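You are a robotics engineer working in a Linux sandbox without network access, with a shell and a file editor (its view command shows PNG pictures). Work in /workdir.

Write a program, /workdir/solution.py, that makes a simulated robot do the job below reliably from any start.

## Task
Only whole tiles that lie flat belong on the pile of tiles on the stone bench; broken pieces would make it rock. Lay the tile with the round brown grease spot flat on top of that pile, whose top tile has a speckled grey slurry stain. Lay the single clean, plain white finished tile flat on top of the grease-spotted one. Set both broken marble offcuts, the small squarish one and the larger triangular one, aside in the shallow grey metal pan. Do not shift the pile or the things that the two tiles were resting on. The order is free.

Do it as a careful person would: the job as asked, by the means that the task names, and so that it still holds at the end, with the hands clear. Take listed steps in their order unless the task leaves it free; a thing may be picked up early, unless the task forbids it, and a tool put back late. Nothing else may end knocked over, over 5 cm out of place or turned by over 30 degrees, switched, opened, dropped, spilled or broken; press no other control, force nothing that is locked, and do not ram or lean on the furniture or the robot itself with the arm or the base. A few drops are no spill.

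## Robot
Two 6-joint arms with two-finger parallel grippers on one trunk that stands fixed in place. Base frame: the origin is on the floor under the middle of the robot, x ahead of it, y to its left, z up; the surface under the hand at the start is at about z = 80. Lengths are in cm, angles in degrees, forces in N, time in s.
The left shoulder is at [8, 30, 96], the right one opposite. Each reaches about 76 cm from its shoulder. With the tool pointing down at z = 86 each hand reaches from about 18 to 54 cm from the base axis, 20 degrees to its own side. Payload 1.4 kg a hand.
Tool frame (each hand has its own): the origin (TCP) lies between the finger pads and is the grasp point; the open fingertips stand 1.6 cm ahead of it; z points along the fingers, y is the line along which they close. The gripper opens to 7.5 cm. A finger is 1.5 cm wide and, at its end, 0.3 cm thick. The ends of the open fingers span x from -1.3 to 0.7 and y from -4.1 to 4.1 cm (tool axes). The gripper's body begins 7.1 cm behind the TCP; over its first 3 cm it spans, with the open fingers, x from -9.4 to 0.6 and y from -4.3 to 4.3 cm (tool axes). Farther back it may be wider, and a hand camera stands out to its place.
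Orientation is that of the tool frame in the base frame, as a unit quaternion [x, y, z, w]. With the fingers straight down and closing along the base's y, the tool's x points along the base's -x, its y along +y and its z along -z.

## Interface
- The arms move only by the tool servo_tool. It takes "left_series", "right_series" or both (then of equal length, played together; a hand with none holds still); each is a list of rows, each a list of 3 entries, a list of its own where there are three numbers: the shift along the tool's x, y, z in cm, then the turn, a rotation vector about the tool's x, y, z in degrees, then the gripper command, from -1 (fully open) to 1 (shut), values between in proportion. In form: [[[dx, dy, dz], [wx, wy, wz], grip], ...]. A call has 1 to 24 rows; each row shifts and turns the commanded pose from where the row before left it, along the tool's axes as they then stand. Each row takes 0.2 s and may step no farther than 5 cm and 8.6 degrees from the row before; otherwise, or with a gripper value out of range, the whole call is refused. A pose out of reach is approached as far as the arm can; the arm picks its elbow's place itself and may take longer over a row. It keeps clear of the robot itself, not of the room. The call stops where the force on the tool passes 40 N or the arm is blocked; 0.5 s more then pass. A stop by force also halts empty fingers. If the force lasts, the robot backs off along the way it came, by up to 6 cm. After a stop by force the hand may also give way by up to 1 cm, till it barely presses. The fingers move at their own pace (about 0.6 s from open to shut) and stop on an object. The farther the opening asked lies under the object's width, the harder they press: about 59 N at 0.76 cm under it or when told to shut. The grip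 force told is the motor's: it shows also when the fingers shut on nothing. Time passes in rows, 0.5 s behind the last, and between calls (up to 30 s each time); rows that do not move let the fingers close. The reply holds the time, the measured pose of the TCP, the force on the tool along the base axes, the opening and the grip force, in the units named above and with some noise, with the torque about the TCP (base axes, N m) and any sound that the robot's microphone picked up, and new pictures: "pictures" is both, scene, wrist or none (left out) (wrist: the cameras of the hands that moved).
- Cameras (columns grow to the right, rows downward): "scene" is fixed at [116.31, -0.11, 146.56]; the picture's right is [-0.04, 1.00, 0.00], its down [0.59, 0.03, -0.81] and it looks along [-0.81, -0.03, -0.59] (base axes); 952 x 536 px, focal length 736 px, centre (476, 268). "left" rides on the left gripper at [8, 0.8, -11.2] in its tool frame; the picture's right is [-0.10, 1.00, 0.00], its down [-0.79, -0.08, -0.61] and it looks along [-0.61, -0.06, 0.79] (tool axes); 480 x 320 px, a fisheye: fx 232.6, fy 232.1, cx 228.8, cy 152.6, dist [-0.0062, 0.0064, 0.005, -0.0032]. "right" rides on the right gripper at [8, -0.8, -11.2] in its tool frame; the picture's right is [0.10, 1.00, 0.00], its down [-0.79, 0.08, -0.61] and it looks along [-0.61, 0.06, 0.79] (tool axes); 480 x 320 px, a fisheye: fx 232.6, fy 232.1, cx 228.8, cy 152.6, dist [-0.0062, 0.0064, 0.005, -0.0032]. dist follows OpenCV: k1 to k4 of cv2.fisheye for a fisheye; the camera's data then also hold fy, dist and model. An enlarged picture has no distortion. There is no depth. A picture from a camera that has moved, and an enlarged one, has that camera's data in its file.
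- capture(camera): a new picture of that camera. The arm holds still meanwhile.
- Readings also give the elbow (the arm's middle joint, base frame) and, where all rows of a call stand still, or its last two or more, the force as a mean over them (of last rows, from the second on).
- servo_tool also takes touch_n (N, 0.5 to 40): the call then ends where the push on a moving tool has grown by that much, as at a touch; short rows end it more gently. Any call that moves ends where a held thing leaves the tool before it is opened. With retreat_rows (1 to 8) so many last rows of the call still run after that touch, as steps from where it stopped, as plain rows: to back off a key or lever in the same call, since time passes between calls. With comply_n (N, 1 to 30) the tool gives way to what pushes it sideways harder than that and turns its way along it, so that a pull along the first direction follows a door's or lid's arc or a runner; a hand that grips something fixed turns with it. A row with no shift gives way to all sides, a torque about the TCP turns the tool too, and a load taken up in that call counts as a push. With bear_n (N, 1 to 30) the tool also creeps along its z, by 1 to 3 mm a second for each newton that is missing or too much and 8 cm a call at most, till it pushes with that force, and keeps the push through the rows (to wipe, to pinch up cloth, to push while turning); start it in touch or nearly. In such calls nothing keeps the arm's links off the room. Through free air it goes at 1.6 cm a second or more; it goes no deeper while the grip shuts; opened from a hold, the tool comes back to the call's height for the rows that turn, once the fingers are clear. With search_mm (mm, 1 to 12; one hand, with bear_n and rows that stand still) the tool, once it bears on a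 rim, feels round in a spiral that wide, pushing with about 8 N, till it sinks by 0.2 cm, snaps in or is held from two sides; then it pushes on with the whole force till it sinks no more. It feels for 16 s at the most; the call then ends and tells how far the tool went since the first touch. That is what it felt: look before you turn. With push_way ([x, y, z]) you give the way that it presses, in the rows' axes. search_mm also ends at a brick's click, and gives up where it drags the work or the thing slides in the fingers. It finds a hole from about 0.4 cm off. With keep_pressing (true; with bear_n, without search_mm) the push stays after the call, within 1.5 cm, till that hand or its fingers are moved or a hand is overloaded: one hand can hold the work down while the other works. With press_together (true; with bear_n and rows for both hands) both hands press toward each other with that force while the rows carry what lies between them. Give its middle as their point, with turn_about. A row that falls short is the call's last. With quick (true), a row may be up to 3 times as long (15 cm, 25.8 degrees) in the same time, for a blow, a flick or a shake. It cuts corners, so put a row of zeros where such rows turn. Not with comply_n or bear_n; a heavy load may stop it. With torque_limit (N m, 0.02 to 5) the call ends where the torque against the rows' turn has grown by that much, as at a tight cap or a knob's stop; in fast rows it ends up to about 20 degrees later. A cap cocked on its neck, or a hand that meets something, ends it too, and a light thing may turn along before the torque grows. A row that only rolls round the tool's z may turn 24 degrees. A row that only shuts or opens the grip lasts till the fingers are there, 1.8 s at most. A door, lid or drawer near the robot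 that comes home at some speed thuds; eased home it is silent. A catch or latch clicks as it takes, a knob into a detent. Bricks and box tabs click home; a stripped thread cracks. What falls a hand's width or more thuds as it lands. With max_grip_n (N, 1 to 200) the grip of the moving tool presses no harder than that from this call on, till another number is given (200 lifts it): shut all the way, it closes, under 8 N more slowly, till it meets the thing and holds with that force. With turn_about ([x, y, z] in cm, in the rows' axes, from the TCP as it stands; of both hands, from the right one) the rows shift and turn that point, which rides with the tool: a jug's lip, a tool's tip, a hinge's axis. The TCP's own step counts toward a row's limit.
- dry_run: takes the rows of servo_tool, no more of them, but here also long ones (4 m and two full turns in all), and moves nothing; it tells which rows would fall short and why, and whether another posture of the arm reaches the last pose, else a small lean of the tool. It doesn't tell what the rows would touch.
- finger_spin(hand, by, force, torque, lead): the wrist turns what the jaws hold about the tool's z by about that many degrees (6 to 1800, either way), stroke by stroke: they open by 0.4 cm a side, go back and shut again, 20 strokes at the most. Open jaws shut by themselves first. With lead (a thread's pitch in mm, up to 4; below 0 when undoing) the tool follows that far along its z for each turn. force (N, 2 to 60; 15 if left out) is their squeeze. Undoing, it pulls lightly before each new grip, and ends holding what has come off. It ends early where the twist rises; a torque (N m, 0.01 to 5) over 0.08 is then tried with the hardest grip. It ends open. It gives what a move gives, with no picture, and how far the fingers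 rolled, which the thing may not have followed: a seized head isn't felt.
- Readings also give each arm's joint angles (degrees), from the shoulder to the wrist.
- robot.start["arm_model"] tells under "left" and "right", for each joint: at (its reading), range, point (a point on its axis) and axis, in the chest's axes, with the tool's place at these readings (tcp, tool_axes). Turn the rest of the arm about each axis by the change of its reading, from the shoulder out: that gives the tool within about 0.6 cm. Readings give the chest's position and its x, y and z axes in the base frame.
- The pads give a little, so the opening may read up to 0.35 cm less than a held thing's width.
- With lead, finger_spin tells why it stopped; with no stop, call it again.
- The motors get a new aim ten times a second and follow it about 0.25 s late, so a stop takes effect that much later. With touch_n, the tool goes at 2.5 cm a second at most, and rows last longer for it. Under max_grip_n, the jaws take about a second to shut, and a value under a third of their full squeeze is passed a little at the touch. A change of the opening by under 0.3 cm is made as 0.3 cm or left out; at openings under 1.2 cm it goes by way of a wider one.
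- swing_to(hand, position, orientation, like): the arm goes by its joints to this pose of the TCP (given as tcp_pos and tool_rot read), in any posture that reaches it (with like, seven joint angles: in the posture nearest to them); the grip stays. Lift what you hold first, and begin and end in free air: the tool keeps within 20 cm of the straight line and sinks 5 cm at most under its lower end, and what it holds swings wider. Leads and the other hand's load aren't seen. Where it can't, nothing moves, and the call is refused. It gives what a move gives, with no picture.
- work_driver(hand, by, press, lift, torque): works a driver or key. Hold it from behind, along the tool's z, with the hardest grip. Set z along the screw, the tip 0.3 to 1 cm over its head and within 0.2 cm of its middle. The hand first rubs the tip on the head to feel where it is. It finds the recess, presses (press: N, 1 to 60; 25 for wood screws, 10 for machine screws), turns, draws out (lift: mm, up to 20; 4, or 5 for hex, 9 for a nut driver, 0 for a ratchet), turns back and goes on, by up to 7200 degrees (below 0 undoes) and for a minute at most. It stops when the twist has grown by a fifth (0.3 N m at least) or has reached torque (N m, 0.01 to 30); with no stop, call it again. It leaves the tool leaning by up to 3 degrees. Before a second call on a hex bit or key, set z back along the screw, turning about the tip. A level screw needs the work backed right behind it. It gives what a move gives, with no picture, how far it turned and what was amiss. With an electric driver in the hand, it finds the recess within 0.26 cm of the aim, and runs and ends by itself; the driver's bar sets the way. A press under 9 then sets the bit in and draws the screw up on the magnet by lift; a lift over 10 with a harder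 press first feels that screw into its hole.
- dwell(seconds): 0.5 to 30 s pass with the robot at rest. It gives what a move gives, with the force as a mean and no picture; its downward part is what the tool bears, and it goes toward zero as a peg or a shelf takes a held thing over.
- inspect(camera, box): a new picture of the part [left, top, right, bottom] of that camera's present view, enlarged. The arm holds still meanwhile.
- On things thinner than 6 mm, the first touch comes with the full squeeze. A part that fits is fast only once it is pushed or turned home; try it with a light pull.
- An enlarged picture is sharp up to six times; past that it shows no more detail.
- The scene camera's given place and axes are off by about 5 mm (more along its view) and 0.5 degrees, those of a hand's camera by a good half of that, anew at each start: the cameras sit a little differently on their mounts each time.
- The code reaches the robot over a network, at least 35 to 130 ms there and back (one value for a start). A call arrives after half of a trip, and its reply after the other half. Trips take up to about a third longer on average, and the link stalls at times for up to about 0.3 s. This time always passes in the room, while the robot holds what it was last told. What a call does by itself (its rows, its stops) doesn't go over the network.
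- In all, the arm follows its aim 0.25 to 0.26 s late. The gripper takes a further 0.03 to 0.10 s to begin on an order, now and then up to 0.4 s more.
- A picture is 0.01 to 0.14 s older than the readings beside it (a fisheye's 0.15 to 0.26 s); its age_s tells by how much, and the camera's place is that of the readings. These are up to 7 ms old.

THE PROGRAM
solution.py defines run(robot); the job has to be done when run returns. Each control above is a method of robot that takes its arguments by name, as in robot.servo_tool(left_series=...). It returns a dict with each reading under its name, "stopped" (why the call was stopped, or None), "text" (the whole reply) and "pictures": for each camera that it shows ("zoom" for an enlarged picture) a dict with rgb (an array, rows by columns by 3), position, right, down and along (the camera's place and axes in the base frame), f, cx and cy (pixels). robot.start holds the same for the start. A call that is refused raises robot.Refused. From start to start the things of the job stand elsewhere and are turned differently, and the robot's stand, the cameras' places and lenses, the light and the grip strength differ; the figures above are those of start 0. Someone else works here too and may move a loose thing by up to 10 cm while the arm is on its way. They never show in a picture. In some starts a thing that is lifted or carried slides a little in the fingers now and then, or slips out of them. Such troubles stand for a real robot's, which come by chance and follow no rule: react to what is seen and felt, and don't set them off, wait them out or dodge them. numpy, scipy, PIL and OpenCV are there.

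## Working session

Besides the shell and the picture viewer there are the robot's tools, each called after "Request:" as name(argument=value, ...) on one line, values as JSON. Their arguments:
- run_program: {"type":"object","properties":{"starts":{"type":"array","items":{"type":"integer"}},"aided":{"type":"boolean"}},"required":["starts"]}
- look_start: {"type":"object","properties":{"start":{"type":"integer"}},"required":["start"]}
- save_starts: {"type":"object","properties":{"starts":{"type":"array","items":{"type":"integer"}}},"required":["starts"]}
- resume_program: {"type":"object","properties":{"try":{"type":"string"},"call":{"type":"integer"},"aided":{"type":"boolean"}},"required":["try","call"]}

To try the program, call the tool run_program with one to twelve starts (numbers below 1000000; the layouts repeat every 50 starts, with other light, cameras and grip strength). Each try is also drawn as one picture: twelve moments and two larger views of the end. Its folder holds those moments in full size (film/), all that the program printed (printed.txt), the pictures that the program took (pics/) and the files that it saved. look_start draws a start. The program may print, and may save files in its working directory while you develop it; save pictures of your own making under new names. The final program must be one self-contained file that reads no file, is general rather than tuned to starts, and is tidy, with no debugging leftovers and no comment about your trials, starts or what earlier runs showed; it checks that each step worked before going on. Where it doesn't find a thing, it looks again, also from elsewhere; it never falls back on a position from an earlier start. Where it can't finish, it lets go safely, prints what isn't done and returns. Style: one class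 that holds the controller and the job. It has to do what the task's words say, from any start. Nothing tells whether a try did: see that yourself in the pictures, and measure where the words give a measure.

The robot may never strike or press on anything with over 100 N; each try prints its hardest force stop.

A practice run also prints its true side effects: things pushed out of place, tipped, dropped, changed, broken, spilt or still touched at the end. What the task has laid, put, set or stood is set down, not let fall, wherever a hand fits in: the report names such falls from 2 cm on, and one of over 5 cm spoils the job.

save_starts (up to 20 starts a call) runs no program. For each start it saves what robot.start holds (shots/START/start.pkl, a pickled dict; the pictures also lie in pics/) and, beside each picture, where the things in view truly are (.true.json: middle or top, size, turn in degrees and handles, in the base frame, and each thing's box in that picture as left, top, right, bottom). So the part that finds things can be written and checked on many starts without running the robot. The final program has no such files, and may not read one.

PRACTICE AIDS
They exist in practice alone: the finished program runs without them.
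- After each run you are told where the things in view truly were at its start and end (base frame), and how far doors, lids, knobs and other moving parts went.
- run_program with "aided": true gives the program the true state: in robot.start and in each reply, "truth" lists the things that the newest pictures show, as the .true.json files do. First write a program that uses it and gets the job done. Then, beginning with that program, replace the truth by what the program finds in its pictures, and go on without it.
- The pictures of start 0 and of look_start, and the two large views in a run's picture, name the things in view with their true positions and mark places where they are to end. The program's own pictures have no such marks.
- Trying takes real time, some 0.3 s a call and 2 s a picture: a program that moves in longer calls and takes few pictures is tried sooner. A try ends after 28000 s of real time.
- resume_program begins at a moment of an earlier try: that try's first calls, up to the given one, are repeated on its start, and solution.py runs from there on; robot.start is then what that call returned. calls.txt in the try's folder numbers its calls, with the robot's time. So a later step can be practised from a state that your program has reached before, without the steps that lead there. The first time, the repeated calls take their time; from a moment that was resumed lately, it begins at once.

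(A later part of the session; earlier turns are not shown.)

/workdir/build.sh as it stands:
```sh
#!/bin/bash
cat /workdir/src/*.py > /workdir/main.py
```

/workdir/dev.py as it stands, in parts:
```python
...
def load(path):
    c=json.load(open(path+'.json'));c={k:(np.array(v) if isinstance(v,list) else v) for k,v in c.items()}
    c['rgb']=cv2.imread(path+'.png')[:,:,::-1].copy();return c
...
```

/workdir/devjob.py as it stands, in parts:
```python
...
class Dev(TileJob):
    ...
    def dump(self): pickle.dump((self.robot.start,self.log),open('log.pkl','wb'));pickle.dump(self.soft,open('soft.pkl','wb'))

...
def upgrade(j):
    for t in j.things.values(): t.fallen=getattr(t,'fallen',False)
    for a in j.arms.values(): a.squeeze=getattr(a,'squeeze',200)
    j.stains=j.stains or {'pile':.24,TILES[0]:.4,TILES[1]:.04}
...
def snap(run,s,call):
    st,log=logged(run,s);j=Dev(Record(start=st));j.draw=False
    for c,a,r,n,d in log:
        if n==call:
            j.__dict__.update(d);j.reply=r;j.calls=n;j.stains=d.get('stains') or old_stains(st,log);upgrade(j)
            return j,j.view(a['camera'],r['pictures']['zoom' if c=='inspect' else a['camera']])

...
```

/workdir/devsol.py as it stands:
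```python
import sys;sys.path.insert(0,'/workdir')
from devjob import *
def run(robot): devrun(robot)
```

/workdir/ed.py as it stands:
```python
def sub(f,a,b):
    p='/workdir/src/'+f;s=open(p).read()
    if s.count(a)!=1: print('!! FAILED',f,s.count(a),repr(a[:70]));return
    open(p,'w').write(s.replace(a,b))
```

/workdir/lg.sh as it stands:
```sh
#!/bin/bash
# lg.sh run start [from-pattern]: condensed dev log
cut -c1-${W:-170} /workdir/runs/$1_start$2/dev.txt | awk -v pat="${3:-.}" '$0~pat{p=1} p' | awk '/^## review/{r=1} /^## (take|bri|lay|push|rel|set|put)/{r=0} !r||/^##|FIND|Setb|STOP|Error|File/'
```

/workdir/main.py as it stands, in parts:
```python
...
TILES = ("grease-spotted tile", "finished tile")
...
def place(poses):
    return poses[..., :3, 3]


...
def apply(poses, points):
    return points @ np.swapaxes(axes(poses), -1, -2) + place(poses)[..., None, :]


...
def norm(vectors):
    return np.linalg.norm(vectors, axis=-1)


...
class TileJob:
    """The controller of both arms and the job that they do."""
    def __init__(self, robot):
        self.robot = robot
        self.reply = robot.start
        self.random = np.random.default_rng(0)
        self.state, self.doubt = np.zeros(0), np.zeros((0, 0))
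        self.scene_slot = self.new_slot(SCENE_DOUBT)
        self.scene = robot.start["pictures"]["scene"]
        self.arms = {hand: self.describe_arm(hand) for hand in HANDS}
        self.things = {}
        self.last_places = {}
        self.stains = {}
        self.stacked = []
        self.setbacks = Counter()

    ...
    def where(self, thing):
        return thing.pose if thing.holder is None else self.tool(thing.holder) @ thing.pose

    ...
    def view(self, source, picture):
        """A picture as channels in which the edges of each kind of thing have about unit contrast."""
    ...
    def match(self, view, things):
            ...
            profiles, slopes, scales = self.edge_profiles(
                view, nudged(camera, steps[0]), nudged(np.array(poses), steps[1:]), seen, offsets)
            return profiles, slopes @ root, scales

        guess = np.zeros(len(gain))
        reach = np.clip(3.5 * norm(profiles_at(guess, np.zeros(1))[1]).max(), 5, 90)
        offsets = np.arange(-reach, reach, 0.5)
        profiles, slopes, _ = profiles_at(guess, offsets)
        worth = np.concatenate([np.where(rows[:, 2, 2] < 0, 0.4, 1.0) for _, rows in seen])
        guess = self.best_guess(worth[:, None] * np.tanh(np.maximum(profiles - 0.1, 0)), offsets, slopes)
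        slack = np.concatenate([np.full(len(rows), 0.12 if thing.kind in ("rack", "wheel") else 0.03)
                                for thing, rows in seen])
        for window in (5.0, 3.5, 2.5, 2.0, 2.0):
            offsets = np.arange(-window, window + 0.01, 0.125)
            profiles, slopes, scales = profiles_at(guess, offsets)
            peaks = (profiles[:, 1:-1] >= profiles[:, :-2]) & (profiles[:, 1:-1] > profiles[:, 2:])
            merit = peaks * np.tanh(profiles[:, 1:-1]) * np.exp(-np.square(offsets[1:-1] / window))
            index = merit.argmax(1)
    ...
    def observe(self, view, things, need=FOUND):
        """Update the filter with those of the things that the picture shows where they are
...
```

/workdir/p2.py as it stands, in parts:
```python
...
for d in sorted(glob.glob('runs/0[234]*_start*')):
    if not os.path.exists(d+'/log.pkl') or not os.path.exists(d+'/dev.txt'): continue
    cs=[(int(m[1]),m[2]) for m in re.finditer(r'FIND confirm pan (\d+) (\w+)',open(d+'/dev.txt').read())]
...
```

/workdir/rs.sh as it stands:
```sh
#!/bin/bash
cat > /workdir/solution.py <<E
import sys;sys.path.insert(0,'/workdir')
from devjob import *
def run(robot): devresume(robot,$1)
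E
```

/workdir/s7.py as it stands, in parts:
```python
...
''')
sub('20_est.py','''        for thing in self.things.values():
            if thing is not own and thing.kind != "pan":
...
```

```bash
cd /workdir && cat > w1.py <<'E'
import sys,glob,re,copy,inspect,textwrap
from devjob import *
import main
src=textwrap.dedent(inspect.getsource(TileJob.match))
old='np.where(rows[:, 2, 2] < 0, 0.4, 1.0) for _, rows in seen'
assert old in src
def variant(expr):
    g=dict(vars(main));exec(src.replace(old,expr),g);return g['match']
V={'old':TileJob.match,'eq':variant('np.where(rows[:, 2, 2] < 0, 1.0 if thing.holder else 0.4, 1.0) for thing, rows in seen')}
def error(j,t):
    T=j.T[t.name];w=j.where(t);c=apply(w,np.array([[0,0,-.5]]))[0]-T['centre']
    p=j.things['pile'];ref=place(p.pose)-[0,0,.5]-j.T['pile']['centre']
    return c-ref,np.degrees(np.arccos(min(1,w[2,2])))-T['tilt']
out=[]
dirs=sorted(d for d in glob.glob('runs/0[45]*_start*') if os.path.exists(d+'/log.pkl'))[int(sys.argv[1])::2]
for d in dirs:
    st,log=pickle.load(open(d+'/log.pkl','rb'))
    for c,a,r,n,s in log:
        held=[t for t in s['things'].values() if t.holder and t.name in TILES and not getattr(t,'fallen',False)]
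        if c!='inspect' or not held or held[0].name not in s['T']: continue
        res={}
        for k,m in V.items():
            j=TileJob(Record(start=st));j.__dict__.update(copy.deepcopy(s));j.reply=r;upgrade(j);j.match=m.__get__(j)
            t=j.things[held[0].name];res['prior']=error(j,t)
            sh=j.observe(j.view('scene',r['pictures']['zoom']),[t]);res[k]=error(j,t)+(sh.get(t.name,-1),)
        out.append((d[5:],n,res))
pickle.dump(out,open('w1_%s.pkl'%sys.argv[1],'wb'))
E
(timeout 540 python w1.py 0 & timeout 540 python w1.py 1; wait) 2>&1 | tail; cat > w2.py <<'E'
import pickle,numpy as np
np.set_printoptions(precision=2,suppress=True,linewidth=170)
o=sorted(pickle.load(open('w1_0.pkl','rb'))+pickle.load(open('w1_1.pkl','rb')),key=lambda x:x[:2])
ks=[k for k in o[0][2]]
for k in ks:
    e=np.array([np.linalg.norm(r[k][0][:2]) for _,_,r in o]);print(k,len(e),np.percentile(e,[50,75,90,97,100]),(e>.5).sum(),(e>.7).sum())
for d,n,r in o:
    es=[np.linalg.norm(r[k][0][:2]) for k in ks[1:]]
    if max(es)>.55: print(d,n,*['%s %s %.1f'%(k,r[k][0],r[k][1]) for k in ks])
E
python w2.py
```

```text
prior 324 [0.2  0.34 0.49 0.76 1.55] 32 17
old 324 [0.17 0.37 0.52 0.7  0.99] 37 10
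eq 324 [0.16 0.27 0.46 0.61 0.99] 22 6
041_start210 140 prior [ 0.47 -0.53 -0.21] -2.7 old [0.56 0.07 0.18] -2.1 eq [0.56 0.07 0.18] -2.1
041_start210 144 prior [1.53 0.29 0.2 ] -2.7 old [0.63 0.03 0.21] -2.5 eq [0.63 0.03 0.21] -2.5
041_start210 204 prior [0.09 0.02 0.26] 1.1 old [0.71 0.16 0.22] 2.7 eq [0.23 0.15 0.3 ] -0.6
041_start218 191 prior [ 0.39 -0.1   0.32] -2.9 old [0.86 0.15 0.37] -1.9 eq [0.86 0.15 0.37] -1.9
042_start222 138 prior [0.18 0.13 0.15] 0.6 old [0.15 0.03 0.12] 0.4 eq [0.33 0.81 0.36] 2.9
042_start224 214 prior [0.04 0.1  0.33] 0.2 old [0.34 0.55 0.47] 0.3 eq [0.09 0.11 0.15] 0.6
042_start224 218 prior [0.33 0.54 0.27] 0.3 old [0.12 0.6  0.11] 3.7 eq [0.14 0.23 0.29] 1.1
042_start226 183 prior [0.14 0.11 0.37] 0.3 old [ 0.68 -0.07  0.23] 2.5 eq [ 0.31 -0.08  0.26] -0.3
042_start226 187 prior [0.99 0.13 0.01] -2.9 old [ 0.67 -0.13  0.38] -2.8 eq [ 0.35 -0.11  0.49] 0.1
042_start226 254 prior [0.4  0.23 0.02] -2.8 old [ 0.63 -0.05  0.17] -2.6 eq [ 0.29 -0.09  0.35] 0.4
043_start230 136 prior [ 0.08 -0.12  0.23] 0.6 old [ 0.58 -0.21  0.15] 2.5 eq [ 0.22 -0.23  0.23] -0.2
043_start230 140 prior [ 0.37 -0.04 -0.03] -2.8 old [ 0.56 -0.07  0.08] -2.7 eq [ 0.56 -0.07  0.08] -2.7
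043_start230 203 prior [-0.07  0.33 -0.15] -0.8 old [-0.4   0.09 -0.18] -0.8 eq [-0.56  0.16 -0.31] -0.3
043_start231 207 prior [0.65 0.36 0.05] -2.9 old [0.71 0.06 0.29] -1.5 eq [0.72 0.06 0.31] -1.5
044_start204 209 prior [ 0.33 -0.   -0.1 ] 0.8 old [ 0.66  0.29 -0.04] 0.1 eq [-0.15  0.49 -0.16] 0.9
044_start237 204 prior [0.02 0.07 0.31] 0.4 old [0.11 0.61 0.09] 3.6 eq [0.11 0.62 0.1 ] 3.5
050_start207 202 prior [0.16 0.18 0.21] 1.2 old [ 0.69 -0.63  0.71] -0.8 eq [-0.04  0.16  0.08] -0.2
050_start207 206 prior [0.59 0.26 0.16] -2.7 old [ 0.6  -0.04  0.18] -2.3 eq [ 0.61 -0.04  0.18] -2.3
050_start210 202 prior [0.15 0.16 0.14] 0.9 old [0.63 0.18 0.11] 2.9 eq [0.18 0.16 0.22] -0.5
050_start236 145 prior [-0.04  0.1   0.51] 0.2 old [0.31 0.56 0.57] 0.6 eq [0.02 0.07 0.14] -0.0
050_start254 147 prior [0.39 0.14 0.16] -2.4 old [0.61 0.04 0.26] -2.3 eq [0.61 0.04 0.26] -2.3
051_start255 136 prior [0.72 0.08 0.25] -2.7 old [0.64 0.07 0.25] -2.4 eq [0.64 0.07 0.25] -2.4
051_start255 203 prior [ 0.62  0.17 -0.1 ] -2.5 old [ 0.6  -0.02  0.05] -2.6 eq [ 0.59 -0.02  0.04] -2.6
051_start259 138 prior [ 0.21 -0.21  0.22] -0.0 old [ 0.67 -0.22  0.26] 2.1 eq [ 0.2  -0.23  0.23] -0.6
051_start259 142 prior [0.25 0.03 0.37] -1.9 old [ 0.78 -0.21  0.35] -0.7 eq [ 0.79 -0.21  0.35] -0.7
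057_start267 139 prior [ 0.18 -0.53  0.03] -2.4 old [-0.05 -0.69  0.16] -2.1 eq [-0.12 -0.47 -0.01] -2.2
057_start267 145 prior [-0.08 -0.79  0.34] -3.6 old [-0.05 -0.71  0.27] -3.6 eq [-0.05 -0.71  0.27] -3.6
057_start267 209 prior [-0.04  0.24 -0.07] -0.8 old [ 0.13 -0.76  0.18] 1.8 eq [-0.14  0.48 -0.26] 0.3
057_start267 214 prior [ 0.2  -0.91  0.44] -2.7 old [ 0.13 -0.98  0.41] -2.8 eq [ 0.13 -0.98  0.41] -2.8
```

```bash
cd /workdir && python - <<'E'
s=open('w1.py').read()
s=s.replace("V={'old':TileJob.match,'eq':variant('np.where(rows[:, 2, 2] < 0, 1.0 if thing.holder else 0.4, 1.0) for thing, rows in seen')}",
"V={'old':TileJob.match,**{'w%.2f'%w:variant('np.where(rows[:, 2, 2] < 0, %s if thing.holder else 0.4, 1.0) for thing, rows in seen'%w) for w in (0.85,1.0,1.2)}}")
open('w1.py','w').write(s)
E
(timeout 560 python w1.py 0 & timeout 560 python w1.py 1; wait) 2>&1 | tail; cat > w2.py <<'E'
import pickle,numpy as np
np.set_printoptions(precision=2,suppress=True,linewidth=170)
o=sorted(pickle.load(open('w1_0.pkl','rb'))+pickle.load(open('w1_1.pkl','rb')),key=lambda x:x[:2])
o=[x for x in o if abs(x[2]['prior'][1])<1.6]
ks=[k for k in o[0][2]]
for k in ks:
    e=np.array([np.linalg.norm(r[k][0][:2]) for _,_,r in o]);t=np.array([abs(r[k][1]) for _,_,r in o])
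    print(k,len(e),np.percentile(e,[50,75,90,97,100]),(e>.5).sum(),(e>.7).sum(),'tilt>1.5',(t>1.5).sum())
for d,n,r in o:
    if max(abs(r[k][1]) for k in ks[2:])>1.5: print(d,n,*['%s %s %.1f'%(k,r[k][0],r[k][1]) for k in ks[1:]])
E
python w2.py
```

```text
prior 258 [0.18 0.26 0.38 0.64 1.51] 14 6 tilt>1.5 0
old 258 [0.15 0.27 0.43 0.64 0.93] 17 5 tilt>1.5 38
w0.85 258 [0.13 0.21 0.31 0.5  0.93] 7 2 tilt>1.5 10
w1.00 258 [0.13 0.21 0.3  0.41 0.88] 4 1 tilt>1.5 13
w1.20 258 [0.13 0.21 0.3  0.5  1.07] 7 1 tilt>1.5 9
041_start210 204 old [0.71 0.16 0.22] 2.7 w0.85 [0.71 0.16 0.22] 2.7 w1.00 [0.23 0.15 0.3 ] -0.6 w1.20 [0.23 0.15 0.3 ] -0.6
041_start218 121 old [ 0.47 -0.04  0.08] 2.7 w0.85 [ 0.48 -0.03  0.1 ] 2.7 w1.00 [ 0.47 -0.04  0.09] 2.7 w1.20 [-0.1  -0.25 -0.1 ] 0.7
042_start222 138 old [0.15 0.03 0.12] 0.4 w0.85 [0.16 0.04 0.13] 0.4 w1.00 [0.33 0.81 0.36] 2.9 w1.20 [0.42 0.99 0.5 ] 2.9
042_start223 201 old [0.35 0.12 0.26] 2.4 w0.85 [0.23 0.12 0.27] -0.0 w1.00 [0.23 0.12 0.27] -0.0 w1.20 [0.35 0.12 0.27] 2.4
042_start225 184 old [ 0.08  0.38 -0.03] 3.2 w0.85 [ 0.08  0.39 -0.03] 3.2 w1.00 [ 0.08  0.39 -0.03] 3.2 w1.20 [ 0.08  0.39 -0.03] 3.2
043_start227 211 old [-0.06 -0.07  0.15] -0.9 w0.85 [-0.06 -0.07  0.15] -0.9 w1.00 [-0.07  0.3   0.33] 3.0 w1.20 [-0.09 -0.01  0.22] 0.9
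043_start229 210 old [ 0.16  0.06 -0.13] 3.3 w0.85 [ 0.16  0.06 -0.12] 3.3 w1.00 [ 0.16  0.06 -0.12] 3.3 w1.20 [ 0.16  0.06 -0.13] 3.3
043_start230 136 old [ 0.58 -0.21  0.15] 2.5 w0.85 [ 0.58 -0.21  0.16] 2.5 w1.00 [ 0.22 -0.23  0.23] -0.2 w1.20 [ 0.24 -0.23  0.24] -0.3
044_start237 204 old [0.11 0.61 0.09] 3.6 w0.85 [0.11 0.63 0.1 ] 3.5 w1.00 [0.11 0.62 0.1 ] 3.5 w1.20 [0.11 0.62 0.1 ] 3.5
050_start251 202 old [ 0.06 -0.03  0.06] 0.2 w0.85 [ 0.06 -0.03  0.05] 0.2 w1.00 [ 0.2  -0.33  0.4 ] 2.8 w1.20 [ 0.06 -0.03  0.06] 0.2
050_start254 137 old [ 0.5  -0.14  0.19] 3.0 w0.85 [ 0.49 -0.13  0.19] 3.0 w1.00 [ 0.2  -0.14  0.24] 0.4 w1.20 [ 0.2  -0.14  0.24] 0.4
051_start255 199 old [0.47 0.08 0.1 ] 2.4 w0.85 [0.48 0.08 0.1 ] 2.4 w1.00 [0.46 0.07 0.09] 2.4 w1.20 [0.05 0.09 0.21] -1.1
051_start256 204 old [0.12 0.21 0.42] -2.1 w0.85 [0.12 0.22 0.42] -2.1 w1.00 [0.12 0.21 0.42] -2.1 w1.20 [0.12 0.22 0.42] -2.1
051_start263 150 old [0.34 0.04 0.3 ] -1.6 w0.85 [0.34 0.05 0.3 ] -1.5 w1.00 [0.1  0.05 0.27] 0.3 w1.20 [0.1  0.05 0.27] 0.3
053_start262 174 old [0.08 0.15 0.05] 0.0 w0.85 [0.07 0.13 0.04] 0.0 w1.00 [ 0.04 -0.22  0.04] 2.5 w1.20 [ 0.04 -0.22  0.04] 2.5
053_start262 178 old [0.22 0.37 0.28] -0.3 w0.85 [0.22 0.28 0.33] 0.3 w1.00 [ 0.08  0.39 -0.05] 2.7 w1.20 [0.05 0.53 0.08] 2.8
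054_start262 216 old [0.1  0.11 0.12] 0.1 w0.85 [0.09 0.09 0.1 ] 0.1 w1.00 [ 0.07 -0.15  0.14] 2.0 w1.20 [ 0.07 -0.15  0.14] 2.0
054_start262 219 old [0.07 0.05 0.1 ] 0.5 w0.85 [0.13 0.1  0.26] 1.2 w1.00 [-0.01  0.39  0.06] 3.6 w1.20 [0.01 0.14 0.29] 1.3
```

```bash
cd /workdir && cp main.py fallback5.py && cp devsol.py solution.py
```

```text
(no output)
```

Request:
run_program(starts=[43], aided=true)

```text
start 43: the program ran to its end; ended at 313 s after 269 calls; force stops 0; side effects: none; picture: runs/059_start43/film.png
truly, at the start (base frame, cm): grease-spotted tile middle [63.5, -15.2, 87.5], turned 90.0 degrees; slurry-stained tile middle [64.0, 5.0, 90.5], turned 90.0 degrees; finished tile middle [61.4, 27.5, 93.0], turned 90.0 degrees; marble offcut middle [48.9, 14.9, 80.5], turned 85.0 degrees; settling pan middle [47.0, -9.0, 81.1], turned 180.0 degrees; marble offcut middle [49.4, -24.1, 80.5], turned 134.0 degrees; spare polishing wheel middle [61.5, 27.9, 86.2], turned 90.0 degrees; drying rack middle [64.0, -20.0, 83.5], turned 90.0 degrees; raw tile middle [64.0, 5.0, 88.5], turned 90.0 degrees; raw tile middle [64.0, 5.0, 89.5], turned 90.0 degrees; raw tile middle [64.0, 5.0, 87.5], turned 90.0 degrees; raw tile middle [64.0, 5.0, 84.5], turned 90.0 degrees; raw tile middle [64.0, 5.0, 83.5], turned 90.0 degrees; raw tile middle [64.0, 5.0, 82.5], turned 90.0 degrees; raw tile middle [64.0, 5.0, 81.5], turned 90.0 degrees; raw tile middle [64.0, 5.0, 80.5], turned 90.0 degrees
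truly, at the end (base frame, cm): grease-spotted tile middle [64.0, 4.9, 91.5], turned 90.0 degrees; slurry-stained tile middle [64.2, 5.0, 90.5], turned 90.0 degrees; finished tile middle [63.9, 5.0, 92.5], turned 90.0 degrees; marble offcut middle [49.3, -5.8, 80.9], turned 96.0 degrees; settling pan middle [47.0, -9.0, 81.1], turned -180.0 degrees; marble offcut middle [45.7, -12.2, 80.9], turned 133.0 degrees; spare polishing wheel middle [61.5, 27.9, 86.3], turned 90.0 degrees
Done.
END calls 269 t=313 cpu 60
```

```bash
cd /workdir && cp main.py solution.py && W=170 ./lg.sh 059 43 | sed -n "/## lay_tile.*finished/,\$p" | grep -v " rack\| wheel\| tria\| smal\| grip\| bear" | head -90
```

```text
## lay_tile 201 t=244 ['finished tile']
 reach left call 203 [55.13 32.68 96.54] miss [ 0.16  0.12 -0.09  0.19 -0.03  0.22] F [-1.1, -0.3, -6.8] w 0.99
 obs 204 s  fini 0.90 [-0.29  0.48 -0.18]/0.3 tilt 0.7/1
 obs 205 l d0.0 fini 0.69 [-0.26  0.44 -0.17]/0.3 tilt 0.7/1
 reach left call 207 [54.02  9.83 96.43] miss [ 0.06  0.06 -0.01 -0.11  0.07 -0.01] F [0.8, -1.1, -1.4] w 0.99
 obs 208 s  fini 0.92 [-0.27  0.42 -0.33]/0.1 tilt 2.5/2
 obs 209 l d0.1 grea 0.50 [-0.12  0.36 -0.28]/0.3
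 obs 209 l d0.0 fini 0.68 [-0.33  0.33 -0.41]/0.0 tilt 2.6/2
 reach left call 211 [54.02  9.97 94.24] miss [-0.01  0.06  0.07  0.13  0.03  0.26] F [-0.4, -0.7, -4.4] w 0.99
 obs 212 s  fini 0.97 [-0.18  0.32 -0.27]/0.7 tilt 2.8/3
 obs 213 l d0.0 grea 0.30 [-0.13  0.36 -0.28]/0.3
 obs 213 l d0.0 fini 0.69 [-0.19  0.32 -0.29]/0.6 tilt 2.8/3
 reach left call 214 [54.02  9.97 92.95] miss [ 0.06  0.02 -0.03 -0.1   0.19  0.12] F [-2.6, -0.1, -0.9] w 0.99
## release_tile 214 t=255 ['finished tile', np.float64(92.72374734563722), np.float64(2.5)]
 reach left call 217 [54.08  9.99 92.93] miss [-0.23 -0.11 -0.06 -0.5   0.28 -0.33] F [5.2, -1.4, -5.8] w 1.58
 reach left call 219 [54.08  9.99 92.93] miss [-0.05  0.1   0.02  0.06 -0.18  0.01] F [-3.0, 0.0, -0.8] w 2.49
 reach left call 221 [54.08  9.99 92.93] miss [ 0.12 -0.1   0.17 -0.21 -0.32  0.01] F [-2.9, 0.2, 2.1] w 3.78
 reach left call 223 [54.08  9.99 92.93] miss [ 0.13  0.04  0.11 -0.11 -0.17  0.09] F [0.0, -0.6, 1.7] w 5.79
 reach left call 224 [53.   10.97 93.  ] miss [-0.31 -0.1  -0.22  0.03  0.35  0.01] F [0.9, -2.4, -2.4] w 5.79
 reach left call 225 [51.8  11.91 92.96] miss [ 0.16 -0.04  0.29  0.07 -0.62 -0.35] F [2.8, -1.9, -3.3] w 5.79
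 reach left call 226 [50.6  12.85 92.93] miss [-0.03  0.05 -0.09 -0.04  0.38  0.06] F [3.3, -1.5, -3.2] w 5.79
 reach left call 227 [ 50.6   12.85 100.93] miss [-0.11  0.07  0.01  0.12 -0.15  0.02] F [1.2, -0.6, -4.0] w 5.79
 obs 228 s  fini 0.99 [-0.16  0.29 -0.17]/0.3
## push_tile 228 t=269 ['finished tile']
 reach left call 230 [48.71  5.14 97.42] miss [-0.   -0.04 -0.11  0.17  0.32 -0.05] F [8.0, -5.9, 1.9] w 7.48
 obs 231 l d0.1 fini 0.83 [-0.16  0.29 -0.17]/0.3
 reach left call 234 [48.73  5.11 92.45] miss [-0.08  0.02 -0.15  0.17  0.4  -0.06] F [-5.7, 4.1, -4.4] w 7.48
 obs 235 l d0.3 grea 0.59 [-0.07  0.25 -0.18]/0.3 | fini 0.96 [-0.15  0.29 -0.18]/0.3
 reach left call 236 [50.1   5.13 92.13] miss [ 0.03 -0.04  0.41 -0.25 -0.6  -0.27] F [-6.2, 3.4, -1.7] w 7.48
 reach left call 237 [51.61  5.14 92.26] miss [-0.4  -0.2  -0.03  0.35  0.52 -0.16] F [-6.9, 3.5, -0.6] w 7.48
 reach left call 238 [53.13  5.15 92.38] miss [-0.5   0.04 -0.15  0.22  1.26 -0.45] F [-7.4, 3.6, -0.6] w 7.48
 reach left call 240 [54.65  5.16 92.51] miss [ 0.12  0.05 -0.15  0.04  0.4   0.14] F [-8.1, 3.5, -2.2] w 7.48
 reach left call 241 [48.72  5.12 92.41] miss [ 1.08 -0.03  0.02 -0.54 -1.61  0.68] F [7.4, -4.8, 0.9] w 7.48
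 reach left call 242 [48.72  5.12 97.41] miss [-0.09  0.02 -0.08 -0.2  -0.87  0.1 ] F [-0.7, 1.4, -2.8] w 7.48
 obs 243 s  fini 0.94 [-0.05  0.19 -0.21]/0.4
## review 243 t=286 []
FIND pan 268 9 True [-0.75  0.25  0.  ]/0.0
```

```bash
cd /workdir && ./rs.sh "59,43,243"
```

```text
(no output)
```

Request:
resume_program(try="058_start43", call=243, aided=true)

```text
start 43: the program ran to its end; ended at 334 s after 41 calls; force stops 0; side effects: none; picture: runs/060_start43/film.png
truly, at the start (base frame, cm): grease-spotted tile middle [63.5, -15.2, 87.5], turned 90.0 degrees; slurry-stained tile middle [64.0, 5.0, 90.5], turned 90.0 degrees; finished tile middle [61.4, 27.5, 93.0], turned 90.0 degrees; marble offcut middle [48.9, 14.9, 80.5], turned 85.0 degrees; settling pan middle [47.0, -9.0, 81.1], turned 180.0 degrees; marble offcut middle [49.4, -24.1, 80.5], turned 134.0 degrees; spare polishing wheel middle [61.5, 27.9, 86.2], turned 90.0 degrees; drying rack middle [64.0, -20.0, 83.5], turned 90.0 degrees; raw tile middle [64.0, 5.0, 88.5], turned 90.0 degrees; raw tile middle [64.0, 5.0, 89.5], turned 90.0 degrees; raw tile middle [64.0, 5.0, 87.5], turned 90.0 degrees; raw tile middle [64.0, 5.0, 84.5], turned 90.0 degrees; raw tile middle [64.0, 5.0, 83.5], turned 90.0 degrees; raw tile middle [64.0, 5.0, 82.5], turned 90.0 degrees; raw tile middle [64.0, 5.0, 81.5], turned 90.0 degrees; raw tile middle [64.0, 5.0, 80.5], turned 90.0 degrees
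truly, at the end (base frame, cm): grease-spotted tile middle [64.2, 4.9, 91.4], turned 90.0 degrees; slurry-stained tile middle [64.2, 4.9, 90.4], turned 90.0 degrees; finished tile middle [64.6, 5.4, 92.4], turned 93.0 degrees; marble offcut middle [45.2, -5.2, 80.9], turned 83.0 degrees; settling pan middle [47.0, -9.0, 81.1], turned 180.0 degrees; marble offcut middle [47.6, -11.4, 80.9], turned -129.0 degrees; spare polishing wheel middle [61.5, 27.9, 86.3], turned 90.0 degrees
Done.
END calls 284 t=334 cpu 14
```

```bash
cd /workdir && cp main.py solution.py && W=170 ./lg.sh 060 43 | grep -v " rack\| wheel\| tria\| smal\| bear" | head -70
```

```text
## bring 243 t=286 ['finished tile']
 obs 244 s  fini 0.96 [-0.15  0.1  -0.1 ]/0.7
## push_tile 244 t=286 ['finished tile']
 reach left call 246 [63.65 16.59 97.28] miss [ 0.03  0.03 -0.07  0.03  0.08  0.08] F [3.9, -0.7, 2.4] w 1.43
 obs 247 l d0.3 fini 0.95 [-0.17  0.15 -0.15]/0.7
 reach left call 250 [63.59 16.64 92.34] miss [ 0.05  0.08  0.03  0.21 -0.1   0.04] F [7.3, -2.3, 1.7] w 1.43
 obs 251 l d0.0 grea 0.60 [-0.39 -0.14 -0.06]/0.2 | fini 0.94 [-0.18  0.18 -0.17]/0.7
 reach left call 252 [63.64 15.2  92.36] miss [ 0.02 -0.   -0.2   0.    0.1   0.27] F [-6.0, 3.0, -0.9] w 1.43
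 reach left call 253 [63.65 13.7  92.39] miss [-0.15  0.36 -0.01  0.05  0.12  0.06] F [-9.0, 5.1, -2.6] w 1.43
 reach left call 255 [63.67 12.21 92.43] miss [ 0.37  0.28  0.27  0.18 -0.88  0.33] F [8.6, -1.3, 2.5] w 1.43
 reach left call 256 [63.58 16.66 92.31] miss [-0.47 -1.42 -0.93 -1.01  0.88 -1.96] F [9.9, -3.6, 1.5] w 1.43
 reach left call 257 [63.58 16.66 97.31] miss [-0.11 -0.18  0.63 -0.69 -0.8  -0.19] F [-12.0, 3.3, -3.6] w 1.43
 obs 258 s  fini 0.90 [-0.16  0.03 -0.09]/-0.3
## review 258 t=300 []
FIND pan 283 9 True [-0.75  0.    0.  ]/0.0
```

```bash
cd /workdir && cat > w3.py <<'E'
import sys,glob,re,copy,inspect,textwrap
from devjob import *
import main
src=textwrap.dedent(inspect.getsource(TileJob.match))
old='np.where(rows[:, 2, 2] < 0, 0.4, 1.0) for _, rows in seen'
assert old in src
def variant(expr):
    g=dict(vars(main));exec(src.replace(old,expr),g);return g['match']
V={'old':TileJob.match,**{'w%.2f'%w:variant('np.where(rows[:, 2, 2] < 0, %s, 1.0) for thing, rows in seen'%w) for w in (0.7,1.0)}}
def error(j,t):
    c=place(t.pose)-j.T[t.name]['centre'];p=j.things[j.top];return (c-(place(p.pose)-j.T[p.name]['centre']))[:2]
out=[]
dirs=sorted(d for d in glob.glob('runs/0[45]*_start*') if os.path.exists(d+'/log.pkl'))[int(sys.argv[1])::2]
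for d in dirs:
    st,log=pickle.load(open(d+'/log.pkl','rb'))
    for c,a,r,n,s in log:
        if c!='inspect' or len(s['stacked'])>1: continue
        name=TILES[len(s['stacked'])];t=s['things'].get(name)
        if t is None or t.holder or not hasattr(t,'origin') or name not in s['T'] or norm((place(t.pose)-place(s['things']['pile'].pose))[:2])>8: continue
        res={}
        for k,m in V.items():
            j=TileJob(Record(start=st));j.__dict__.update(copy.deepcopy(s));j.reply=r;upgrade(j);j.match=m.__get__(j)
            t=j.things[name];res['prior']=(error(j,t),0)
            sh=j.observe(j.view('scene',r['pictures']['zoom']),[t]);res[k]=(error(j,t),sh.get(t.name,-1))
        out.append((d[5:],n,res))
pickle.dump(out,open('w1_%s.pkl'%sys.argv[1],'wb'))
E
(timeout 560 python w3.py 0 & timeout 560 python w3.py 1; wait) 2>&1 | tail; python - <<'E'
import pickle,numpy as np
np.set_printoptions(precision=2,suppress=True,linewidth=170)
o=sorted(pickle.load(open('w1_0.pkl','rb'))+pickle.load(open('w1_1.pkl','rb')),key=lambda x:x[:2])
ks=[k for k in o[0][2]]
for k in ks:
    e=np.array([np.linalg.norm(r[k][0]) for _,_,r in o]);print(k,len(e),np.percentile(e,[50,75,90,97,100]),(e>.4).sum(),(e>.7).sum())
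for d,n,r in o:
    if max(np.linalg.norm(r[k][0]) for k in ks[1:])>.45: print(d,n,*['%s %s %.2f'%(k,r[k][0],r[k][1]) for k in ks])
E
```

```text
prior 221 [0.2  0.27 0.38 0.48 1.06] 20 1
old 221 [0.09 0.12 0.16 0.21 0.26] 0 0
w0.70 221 [0.08 0.12 0.16 0.21 0.26] 0 0
w1.00 221 [0.09 0.12 0.16 0.21 0.26] 0 0
```

```bash
cd /workdir && cat > e_.py <<'E'
from ed import sub
sub('20_est.py','''        worth = np.concatenate([np.where(rows[:, 2, 2] < 0, 0.4, 1.0) for _, rows in seen])
''','''        # Lower edges count for less, except on a held tile, where they are part of the outline.
        aloft = [thing.name for thing in self.held() if thing.name in TILES]
        worth = np.concatenate([np.where(rows[:, 2, 2] < 0, 1.0 if thing.name in aloft else 0.4, 1.0)
                                for thing, rows in seen])
''')
E
python e_.py && ./build.sh && diff fallback5.py main.py; timeout 200 python - <<'E'
from devjob import *
j,v=snap(57,267,209);j.observe(v,j.held())
E
cp devsol.py solution.py
```

```text
656c656,659
<         worth = np.concatenate([np.where(rows[:, 2, 2] < 0, 0.4, 1.0) for _, rows in seen])
---
>         # Lower edges count for less, except on a held tile, where they are part of the outline.
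>         aloft = [thing.name for thing in self.held() if thing.name in TILES]
>         worth = np.concatenate([np.where(rows[:, 2, 2] < 0, 1.0 if thing.name in aloft else 0.4, 1.0)
>                                 for thing, rows in seen])
 obs 209 s  fini 0.72 [-0.36 -0.09 -0.52]/-0.4 tilt 1.3/1
```

Request:
run_program(starts=[267,222,237,273,274,275], aided=true)

```text
start 267: the program ran to its end; ended at 346 s after 278 calls; force stops 0; side effects: none; picture: runs/061_start267/film.png
truly, at the start (base frame, cm): grease-spotted tile middle [58.5, -10.2, 87.5], turned 90.0 degrees; slurry-stained tile middle [59.0, 10.0, 90.5], turned 90.0 degrees; finished tile middle [56.4, 32.5, 93.0], turned 90.0 degrees; marble offcut middle [43.7, 12.2, 80.5], turned -77.0 degrees; settling pan middle [40.7, -0.4, 81.1], turned -80.0 degrees; marble offcut middle [43.5, -33.9, 80.5], turned -175.0 degrees; drying rack middle [59.0, -15.0, 83.5], turned 90.0 degrees; spare polishing wheel middle [56.5, 32.9, 86.2], turned 90.0 degrees; raw tile middle [59.0, 10.0, 88.5], turned 90.0 degrees; batch card middle [68.0, -48.0, 80.1], turned -90.0 degrees; raw tile middle [59.0, 10.0, 89.5], turned 90.0 degrees; raw tile middle [59.0, 10.0, 87.5], turned 90.0 degrees; raw tile middle [59.0, 10.0, 84.5], turned 90.0 degrees; raw tile middle [59.0, 10.0, 83.5], turned 90.0 degrees; raw tile middle [59.0, 10.0, 82.5], turned 90.0 degrees; raw tile middle [59.0, 10.0, 81.5], turned 90.0 degrees
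truly, at the end (base frame, cm): grease-spotted tile middle [59.1, 10.4, 91.5], turned 89.0 degrees; slurry-stained tile middle [59.2, 10.0, 90.5], turned 90.0 degrees; finished tile middle [59.1, 10.4, 92.5], turned 89.0 degrees; marble offcut middle [37.5, -3.5, 80.9], turned -135.0 degrees; settling pan middle [40.7, -0.4, 81.1], turned -80.0 degrees; marble offcut middle [40.9, -0.3, 80.9], turned -177.0 degrees; spare polishing wheel middle [56.5, 32.9, 86.3], turned 90.0 degrees; batch card middle [68.0, -48.0, 80.1], turned -90.0 degrees; drying rack middle [59.0, -15.0, 83.5], turned 90.0 degrees
truly, parts that move: bench scale tare button slides from 0 (shut) to 2 (open) mm: -0 at the start, -0 to -0 on the way, -0 at the end
Done.
END calls 278 t=346 cpu 67

start 222: the program ran to its end; ended at 328 s after 274 calls; force stops 0; side effects: none; picture: runs/061_start222/film.png
truly, at the start (base frame, cm): grease-spotted tile middle [63.5, -15.2, 87.5], turned 90.0 degrees; slurry-stained tile middle [64.0, 5.0, 90.5], turned 90.0 degrees; finished tile middle [61.4, 27.5, 93.0], turned 90.0 degrees; marble offcut middle [40.9, 4.7, 80.5], turned -54.0 degrees; settling pan middle [47.0, -9.0, 81.1], turned 180.0 degrees; marble offcut middle [42.9, -25.4, 80.5], turned 22.0 degrees; spare polishing wheel middle [61.5, 27.9, 86.2], turned 90.0 degrees; drying rack middle [64.0, -20.0, 83.5], turned 90.0 degrees; raw tile middle [64.0, 5.0, 88.5], turned 90.0 degrees; raw tile middle [64.0, 5.0, 89.5], turned 90.0 degrees; raw tile middle [64.0, 5.0, 87.5], turned 90.0 degrees; raw tile middle [64.0, 5.0, 84.5], turned 90.0 degrees; raw tile middle [64.0, 5.0, 83.5], turned 90.0 degrees; raw tile middle [64.0, 5.0, 82.5], turned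 90.0 degrees; raw tile middle [64.0, 5.0, 81.5], turned 90.0 degrees; raw tile middle [64.0, 5.0, 80.5], turned 90.0 degrees
truly, at the end (base frame, cm): grease-spotted tile middle [64.1, 5.1, 91.4], turned 89.0 degrees; slurry-stained tile middle [64.2, 5.0, 90.4], turned 90.0 degrees; finished tile middle [64.0, 4.6, 92.4], turned 89.0 degrees; marble offcut middle [46.6, -12.6, 80.9], turned -42.0 degrees; settling pan middle [47.0, -9.0, 81.1], turned 180.0 degrees; marble offcut middle [48.4, -6.9, 80.9], turned -38.0 degrees; spare polishing wheel middle [61.5, 27.9, 86.3], turned 90.0 degrees
Done.
END calls 274 t=328 cpu 67

start 237: the program ran to its end; ended at 424 s after 331 calls; force stops 0; side effects: none; picture: runs/061_start237/film.png
truly, at the start (base frame, cm): grease-spotted tile middle [58.5, -20.2, 87.5], turned 90.0 degrees; slurry-stained tile middle [59.0, 0.0, 90.5], turned 90.0 degrees; finished tile middle [56.4, 22.5, 93.0], turned 90.0 degrees; marble offcut middle [38.6, 3.7, 80.5], turned -42.0 degrees; settling pan middle [43.0, -9.1, 81.1], turned 3.0 degrees; marble offcut middle [46.3, -29.3, 80.5], turned 95.0 degrees; drying rack middle [59.0, -25.0, 83.5], turned 90.0 degrees; spare polishing wheel middle [56.5, 22.9, 86.2], turned 90.0 degrees; raw tile middle [59.0, 0.0, 88.5], turned 90.0 degrees; raw tile middle [59.0, 0.0, 89.5], turned 90.0 degrees; raw tile middle [59.0, 0.0, 87.5], turned 90.0 degrees; raw tile middle [59.0, 0.0, 84.5], turned 90.0 degrees; raw tile middle [59.0, 0.0, 83.5], turned 90.0 degrees; raw tile middle [59.0, 0.0, 82.5], turned 90.0 degrees; raw tile middle [59.0, 0.0, 81.5], turned 90.0 degrees; raw tile middle [59.0, 0.0, 80.5], turned 90.0 degrees
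truly, at the end (base frame, cm): grease-spotted tile middle [59.2, 0.2, 91.4], turned 91.0 degrees; slurry-stained tile middle [59.2, 0.0, 90.4], turned 90.0 degrees; finished tile middle [59.0, -0.1, 92.4], turned 90.0 degrees; marble offcut middle [42.1, -5.0, 80.9], turned -66.0 degrees; settling pan middle [43.0, -9.1, 81.1], turned 3.0 degrees; marble offcut middle [43.1, -10.2, 80.9], turned 77.0 degrees; spare polishing wheel middle [56.5, 22.9, 86.3], turned 90.0 degrees; drying rack middle [59.0, -25.0, 83.5], turned 90.0 degrees; batch card middle [68.0, -58.0, 80.1], turned -90.0 degrees; green belt button middle [68.0, 64.0, 88.2], slid to -0.0 (shut 0.0, open 0.5)
truly, parts that move: green belt button slides from 0 (shut) to 5 (open) mm: -0 at the start, -0 to -0 on the way, -0 at the end
Setback: no way to take the triangular offcut to the pan
Done.
END calls 331 t=424 cpu 79

start 273: the program ran to its end; ended at 473 s after 378 calls; force stops 0; side effects: none; picture: runs/061_start273/film.png
truly, at the start (base frame, cm): grease-spotted tile middle [58.5, -15.2, 87.5], turned 90.0 degrees; slurry-stained tile middle [59.0, 5.0, 90.5], turned 90.0 degrees; finished tile middle [56.4, 27.5, 93.0], turned 90.0 degrees; marble offcut middle [39.0, 19.2, 80.5], turned 57.0 degrees; settling pan middle [40.2, -15.0, 81.1], turned -1.0 degrees; marble offcut middle [49.6, -36.1, 80.5], turned 44.0 degrees; drying rack middle [59.0, -20.0, 83.5], turned 90.0 degrees; spare polishing wheel middle [56.5, 27.9, 86.2], turned 90.0 degrees; batch card middle [68.0, -53.0, 80.1], turned -90.0 degrees; raw tile middle [59.0, 5.0, 88.5], turned 90.0 degrees; raw tile middle [59.0, 5.0, 89.5], turned 90.0 degrees; raw tile middle [59.0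, 5.0, 87.5], turned 90.0 degrees; raw tile middle [59.0, 5.0, 84.5], turned 90.0 degrees; raw tile middle [59.0, 5.0, 83.5], turned 90.0 degrees; raw tile middle [59.0, 5.0, 82.5], turned 90.0 degrees; raw tile middle [59.0, 5.0, 81.5], turned 90.0 degrees
truly, at the end (base frame, cm): grease-spotted tile middle [59.1, 5.2, 91.4], turned 91.0 degrees; slurry-stained tile middle [59.2, 5.0, 90.4], turned 90.0 degrees; finished tile middle [59.1, 4.9, 92.4], turned 91.0 degrees; marble offcut middle [39.4, -10.8, 80.9], turned 95.0 degrees; settling pan middle [40.2, -15.0, 81.1], turned -1.0 degrees; marble offcut middle [40.9, -16.4, 80.9], turned 81.0 degrees; spare polishing wheel middle [56.5, 27.9, 86.3], turned 90.0 degrees; drying rack middle [59.0, -20.0, 83.5], turned 90.0 degrees
truly, parts that move: bench scale tare button slides from 0 (shut) to 2 (open) mm: -0 at the start, -0 to -0 on the way, -0 at the end
Setback: the triangular offcut is not where it was
   STOPPED 269 stopped in row 5 (right hand): the held thing left the tool; the commanded pose is now the measured one
Setback: the right hand was stopped: stopped in row 5 (right hand): the held thing left the tool; the commanded pose is now the measured one
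Done.
END calls 378 t=473 cpu 88

start 274: the program ran to its end; ended at 401 s after 309 calls; force stops 0; side effects: none; picture: runs/061_start274/film.png
truly, at the start (base frame, cm): grease-spotted tile middle [63.5, -10.2, 87.5], turned 90.0 degrees; slurry-stained tile middle [64.0, 10.0, 90.5], turned 90.0 degrees; finished tile middle [61.4, 32.5, 93.0], turned 90.0 degrees; marble offcut middle [47.7, 13.2, 80.5], turned 175.0 degrees; settling pan middle [45.6, -6.2, 81.1], turned 96.0 degrees; marble offcut middle [45.5, -31.6, 80.5], turned 3.0 degrees; spare polishing wheel middle [61.5, 32.9, 86.2], turned 90.0 degrees; drying rack middle [64.0, -15.0, 83.5], turned 90.0 degrees; raw tile middle [64.0, 10.0, 88.5], turned 90.0 degrees; raw tile middle [64.0, 10.0, 89.5], turned 90.0 degrees; raw tile middle [64.0, 10.0, 87.5], turned 90.0 degrees; raw tile middle [64.0, 10.0, 84.5], turned 90.0 degrees; raw tile middle [64.0, 10.0, 83.5], turned 90.0 degrees; raw tile middle [64.0, 10.0, 82.5], turned 90.0 degrees; raw tile middle [64.0, 10.0, 81.5], turned 90.0 degrees; raw tile middle [64.0, 10.0, 80.5], turned 90.0 degrees
truly, at the end (base frame, cm): grease-spotted tile middle [64.2, 10.1, 91.5], turned 90.0 degrees; slurry-stained tile middle [64.2, 10.0, 90.5], turned 90.0 degrees; finished tile middle [64.1, 10.1, 92.5], turned 90.0 degrees; marble offcut middle [40.7, -7.0, 80.9], turned -79.0 degrees; settling pan middle [45.6, -6.2, 81.1], turned 96.0 degrees; marble offcut middle [47.0, -4.8, 80.9], turned 68.0 degrees; spare polishing wheel middle [61.5, 32.9, 86.3], turned 90.0 degrees
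Setback: the triangular offcut is not where it was
Done.
END calls 309 t=401 cpu 76

start 275: the program ran to its end; ended at 328 s after 268 calls; force stops 0; side effects: none; picture: runs/061_start275/film.png
truly, at the start (base frame, cm): grease-spotted tile middle [63.5, -15.2, 87.5], turned 90.0 degrees; slurry-stained tile middle [64.0, 5.0, 90.5], turned 90.0 degrees; finished tile middle [61.4, 27.5, 93.0], turned 90.0 degrees; marble offcut middle [52.8, 5.0, 80.5], turned -110.0 degrees; settling pan middle [46.2, -8.0, 81.1], turned 2.0 degrees; marble offcut middle [54.5, -36.7, 80.5], turned -52.0 degrees; spare polishing wheel middle [61.5, 27.9, 86.2], turned 90.0 degrees; drying rack middle [64.0, -20.0, 83.5], turned 90.0 degrees; raw tile middle [64.0, 5.0, 88.5], turned 90.0 degrees; raw tile middle [64.0, 5.0, 89.5], turned 90.0 degrees; raw tile middle [64.0, 5.0, 87.5], turned 90.0 degrees; raw tile middle [64.0, 5.0, 84.5], turned 90.0 degrees; raw tile middle [64.0, 5.0, 83.5], turned 90.0 degrees; raw tile middle [64.0, 5.0, 82.5], turned 90.0 degrees; raw tile middle [64.0, 5.0, 81.5], turned 90.0 degrees; raw tile middle [64.0, 5.0, 80.5], turned 90.0 degrees
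truly, at the end (base frame, cm): grease-spotted tile middle [64.1, 4.8, 91.4], turned 90.0 degrees; slurry-stained tile middle [64.2, 5.0, 90.4], turned 90.0 degrees; finished tile middle [64.0, 4.6, 92.4], turned 89.0 degrees; marble offcut middle [45.0, -11.6, 80.9], turned -99.0 degrees; settling pan middle [46.2, -8.0, 81.1], turned 2.0 degrees; marble offcut middle [47.6, -6.1, 80.9], turned -40.0 degrees; spare polishing wheel middle [61.5, 27.9, 86.3], turned 90.0 degrees
truly, parts that move: bench scale tare button slides from 0 (shut) to 2 (open) mm: -0 at the start, -0 to -0 on the way, -0 at the end
Done.
END calls 268 t=328 cpu 61
```

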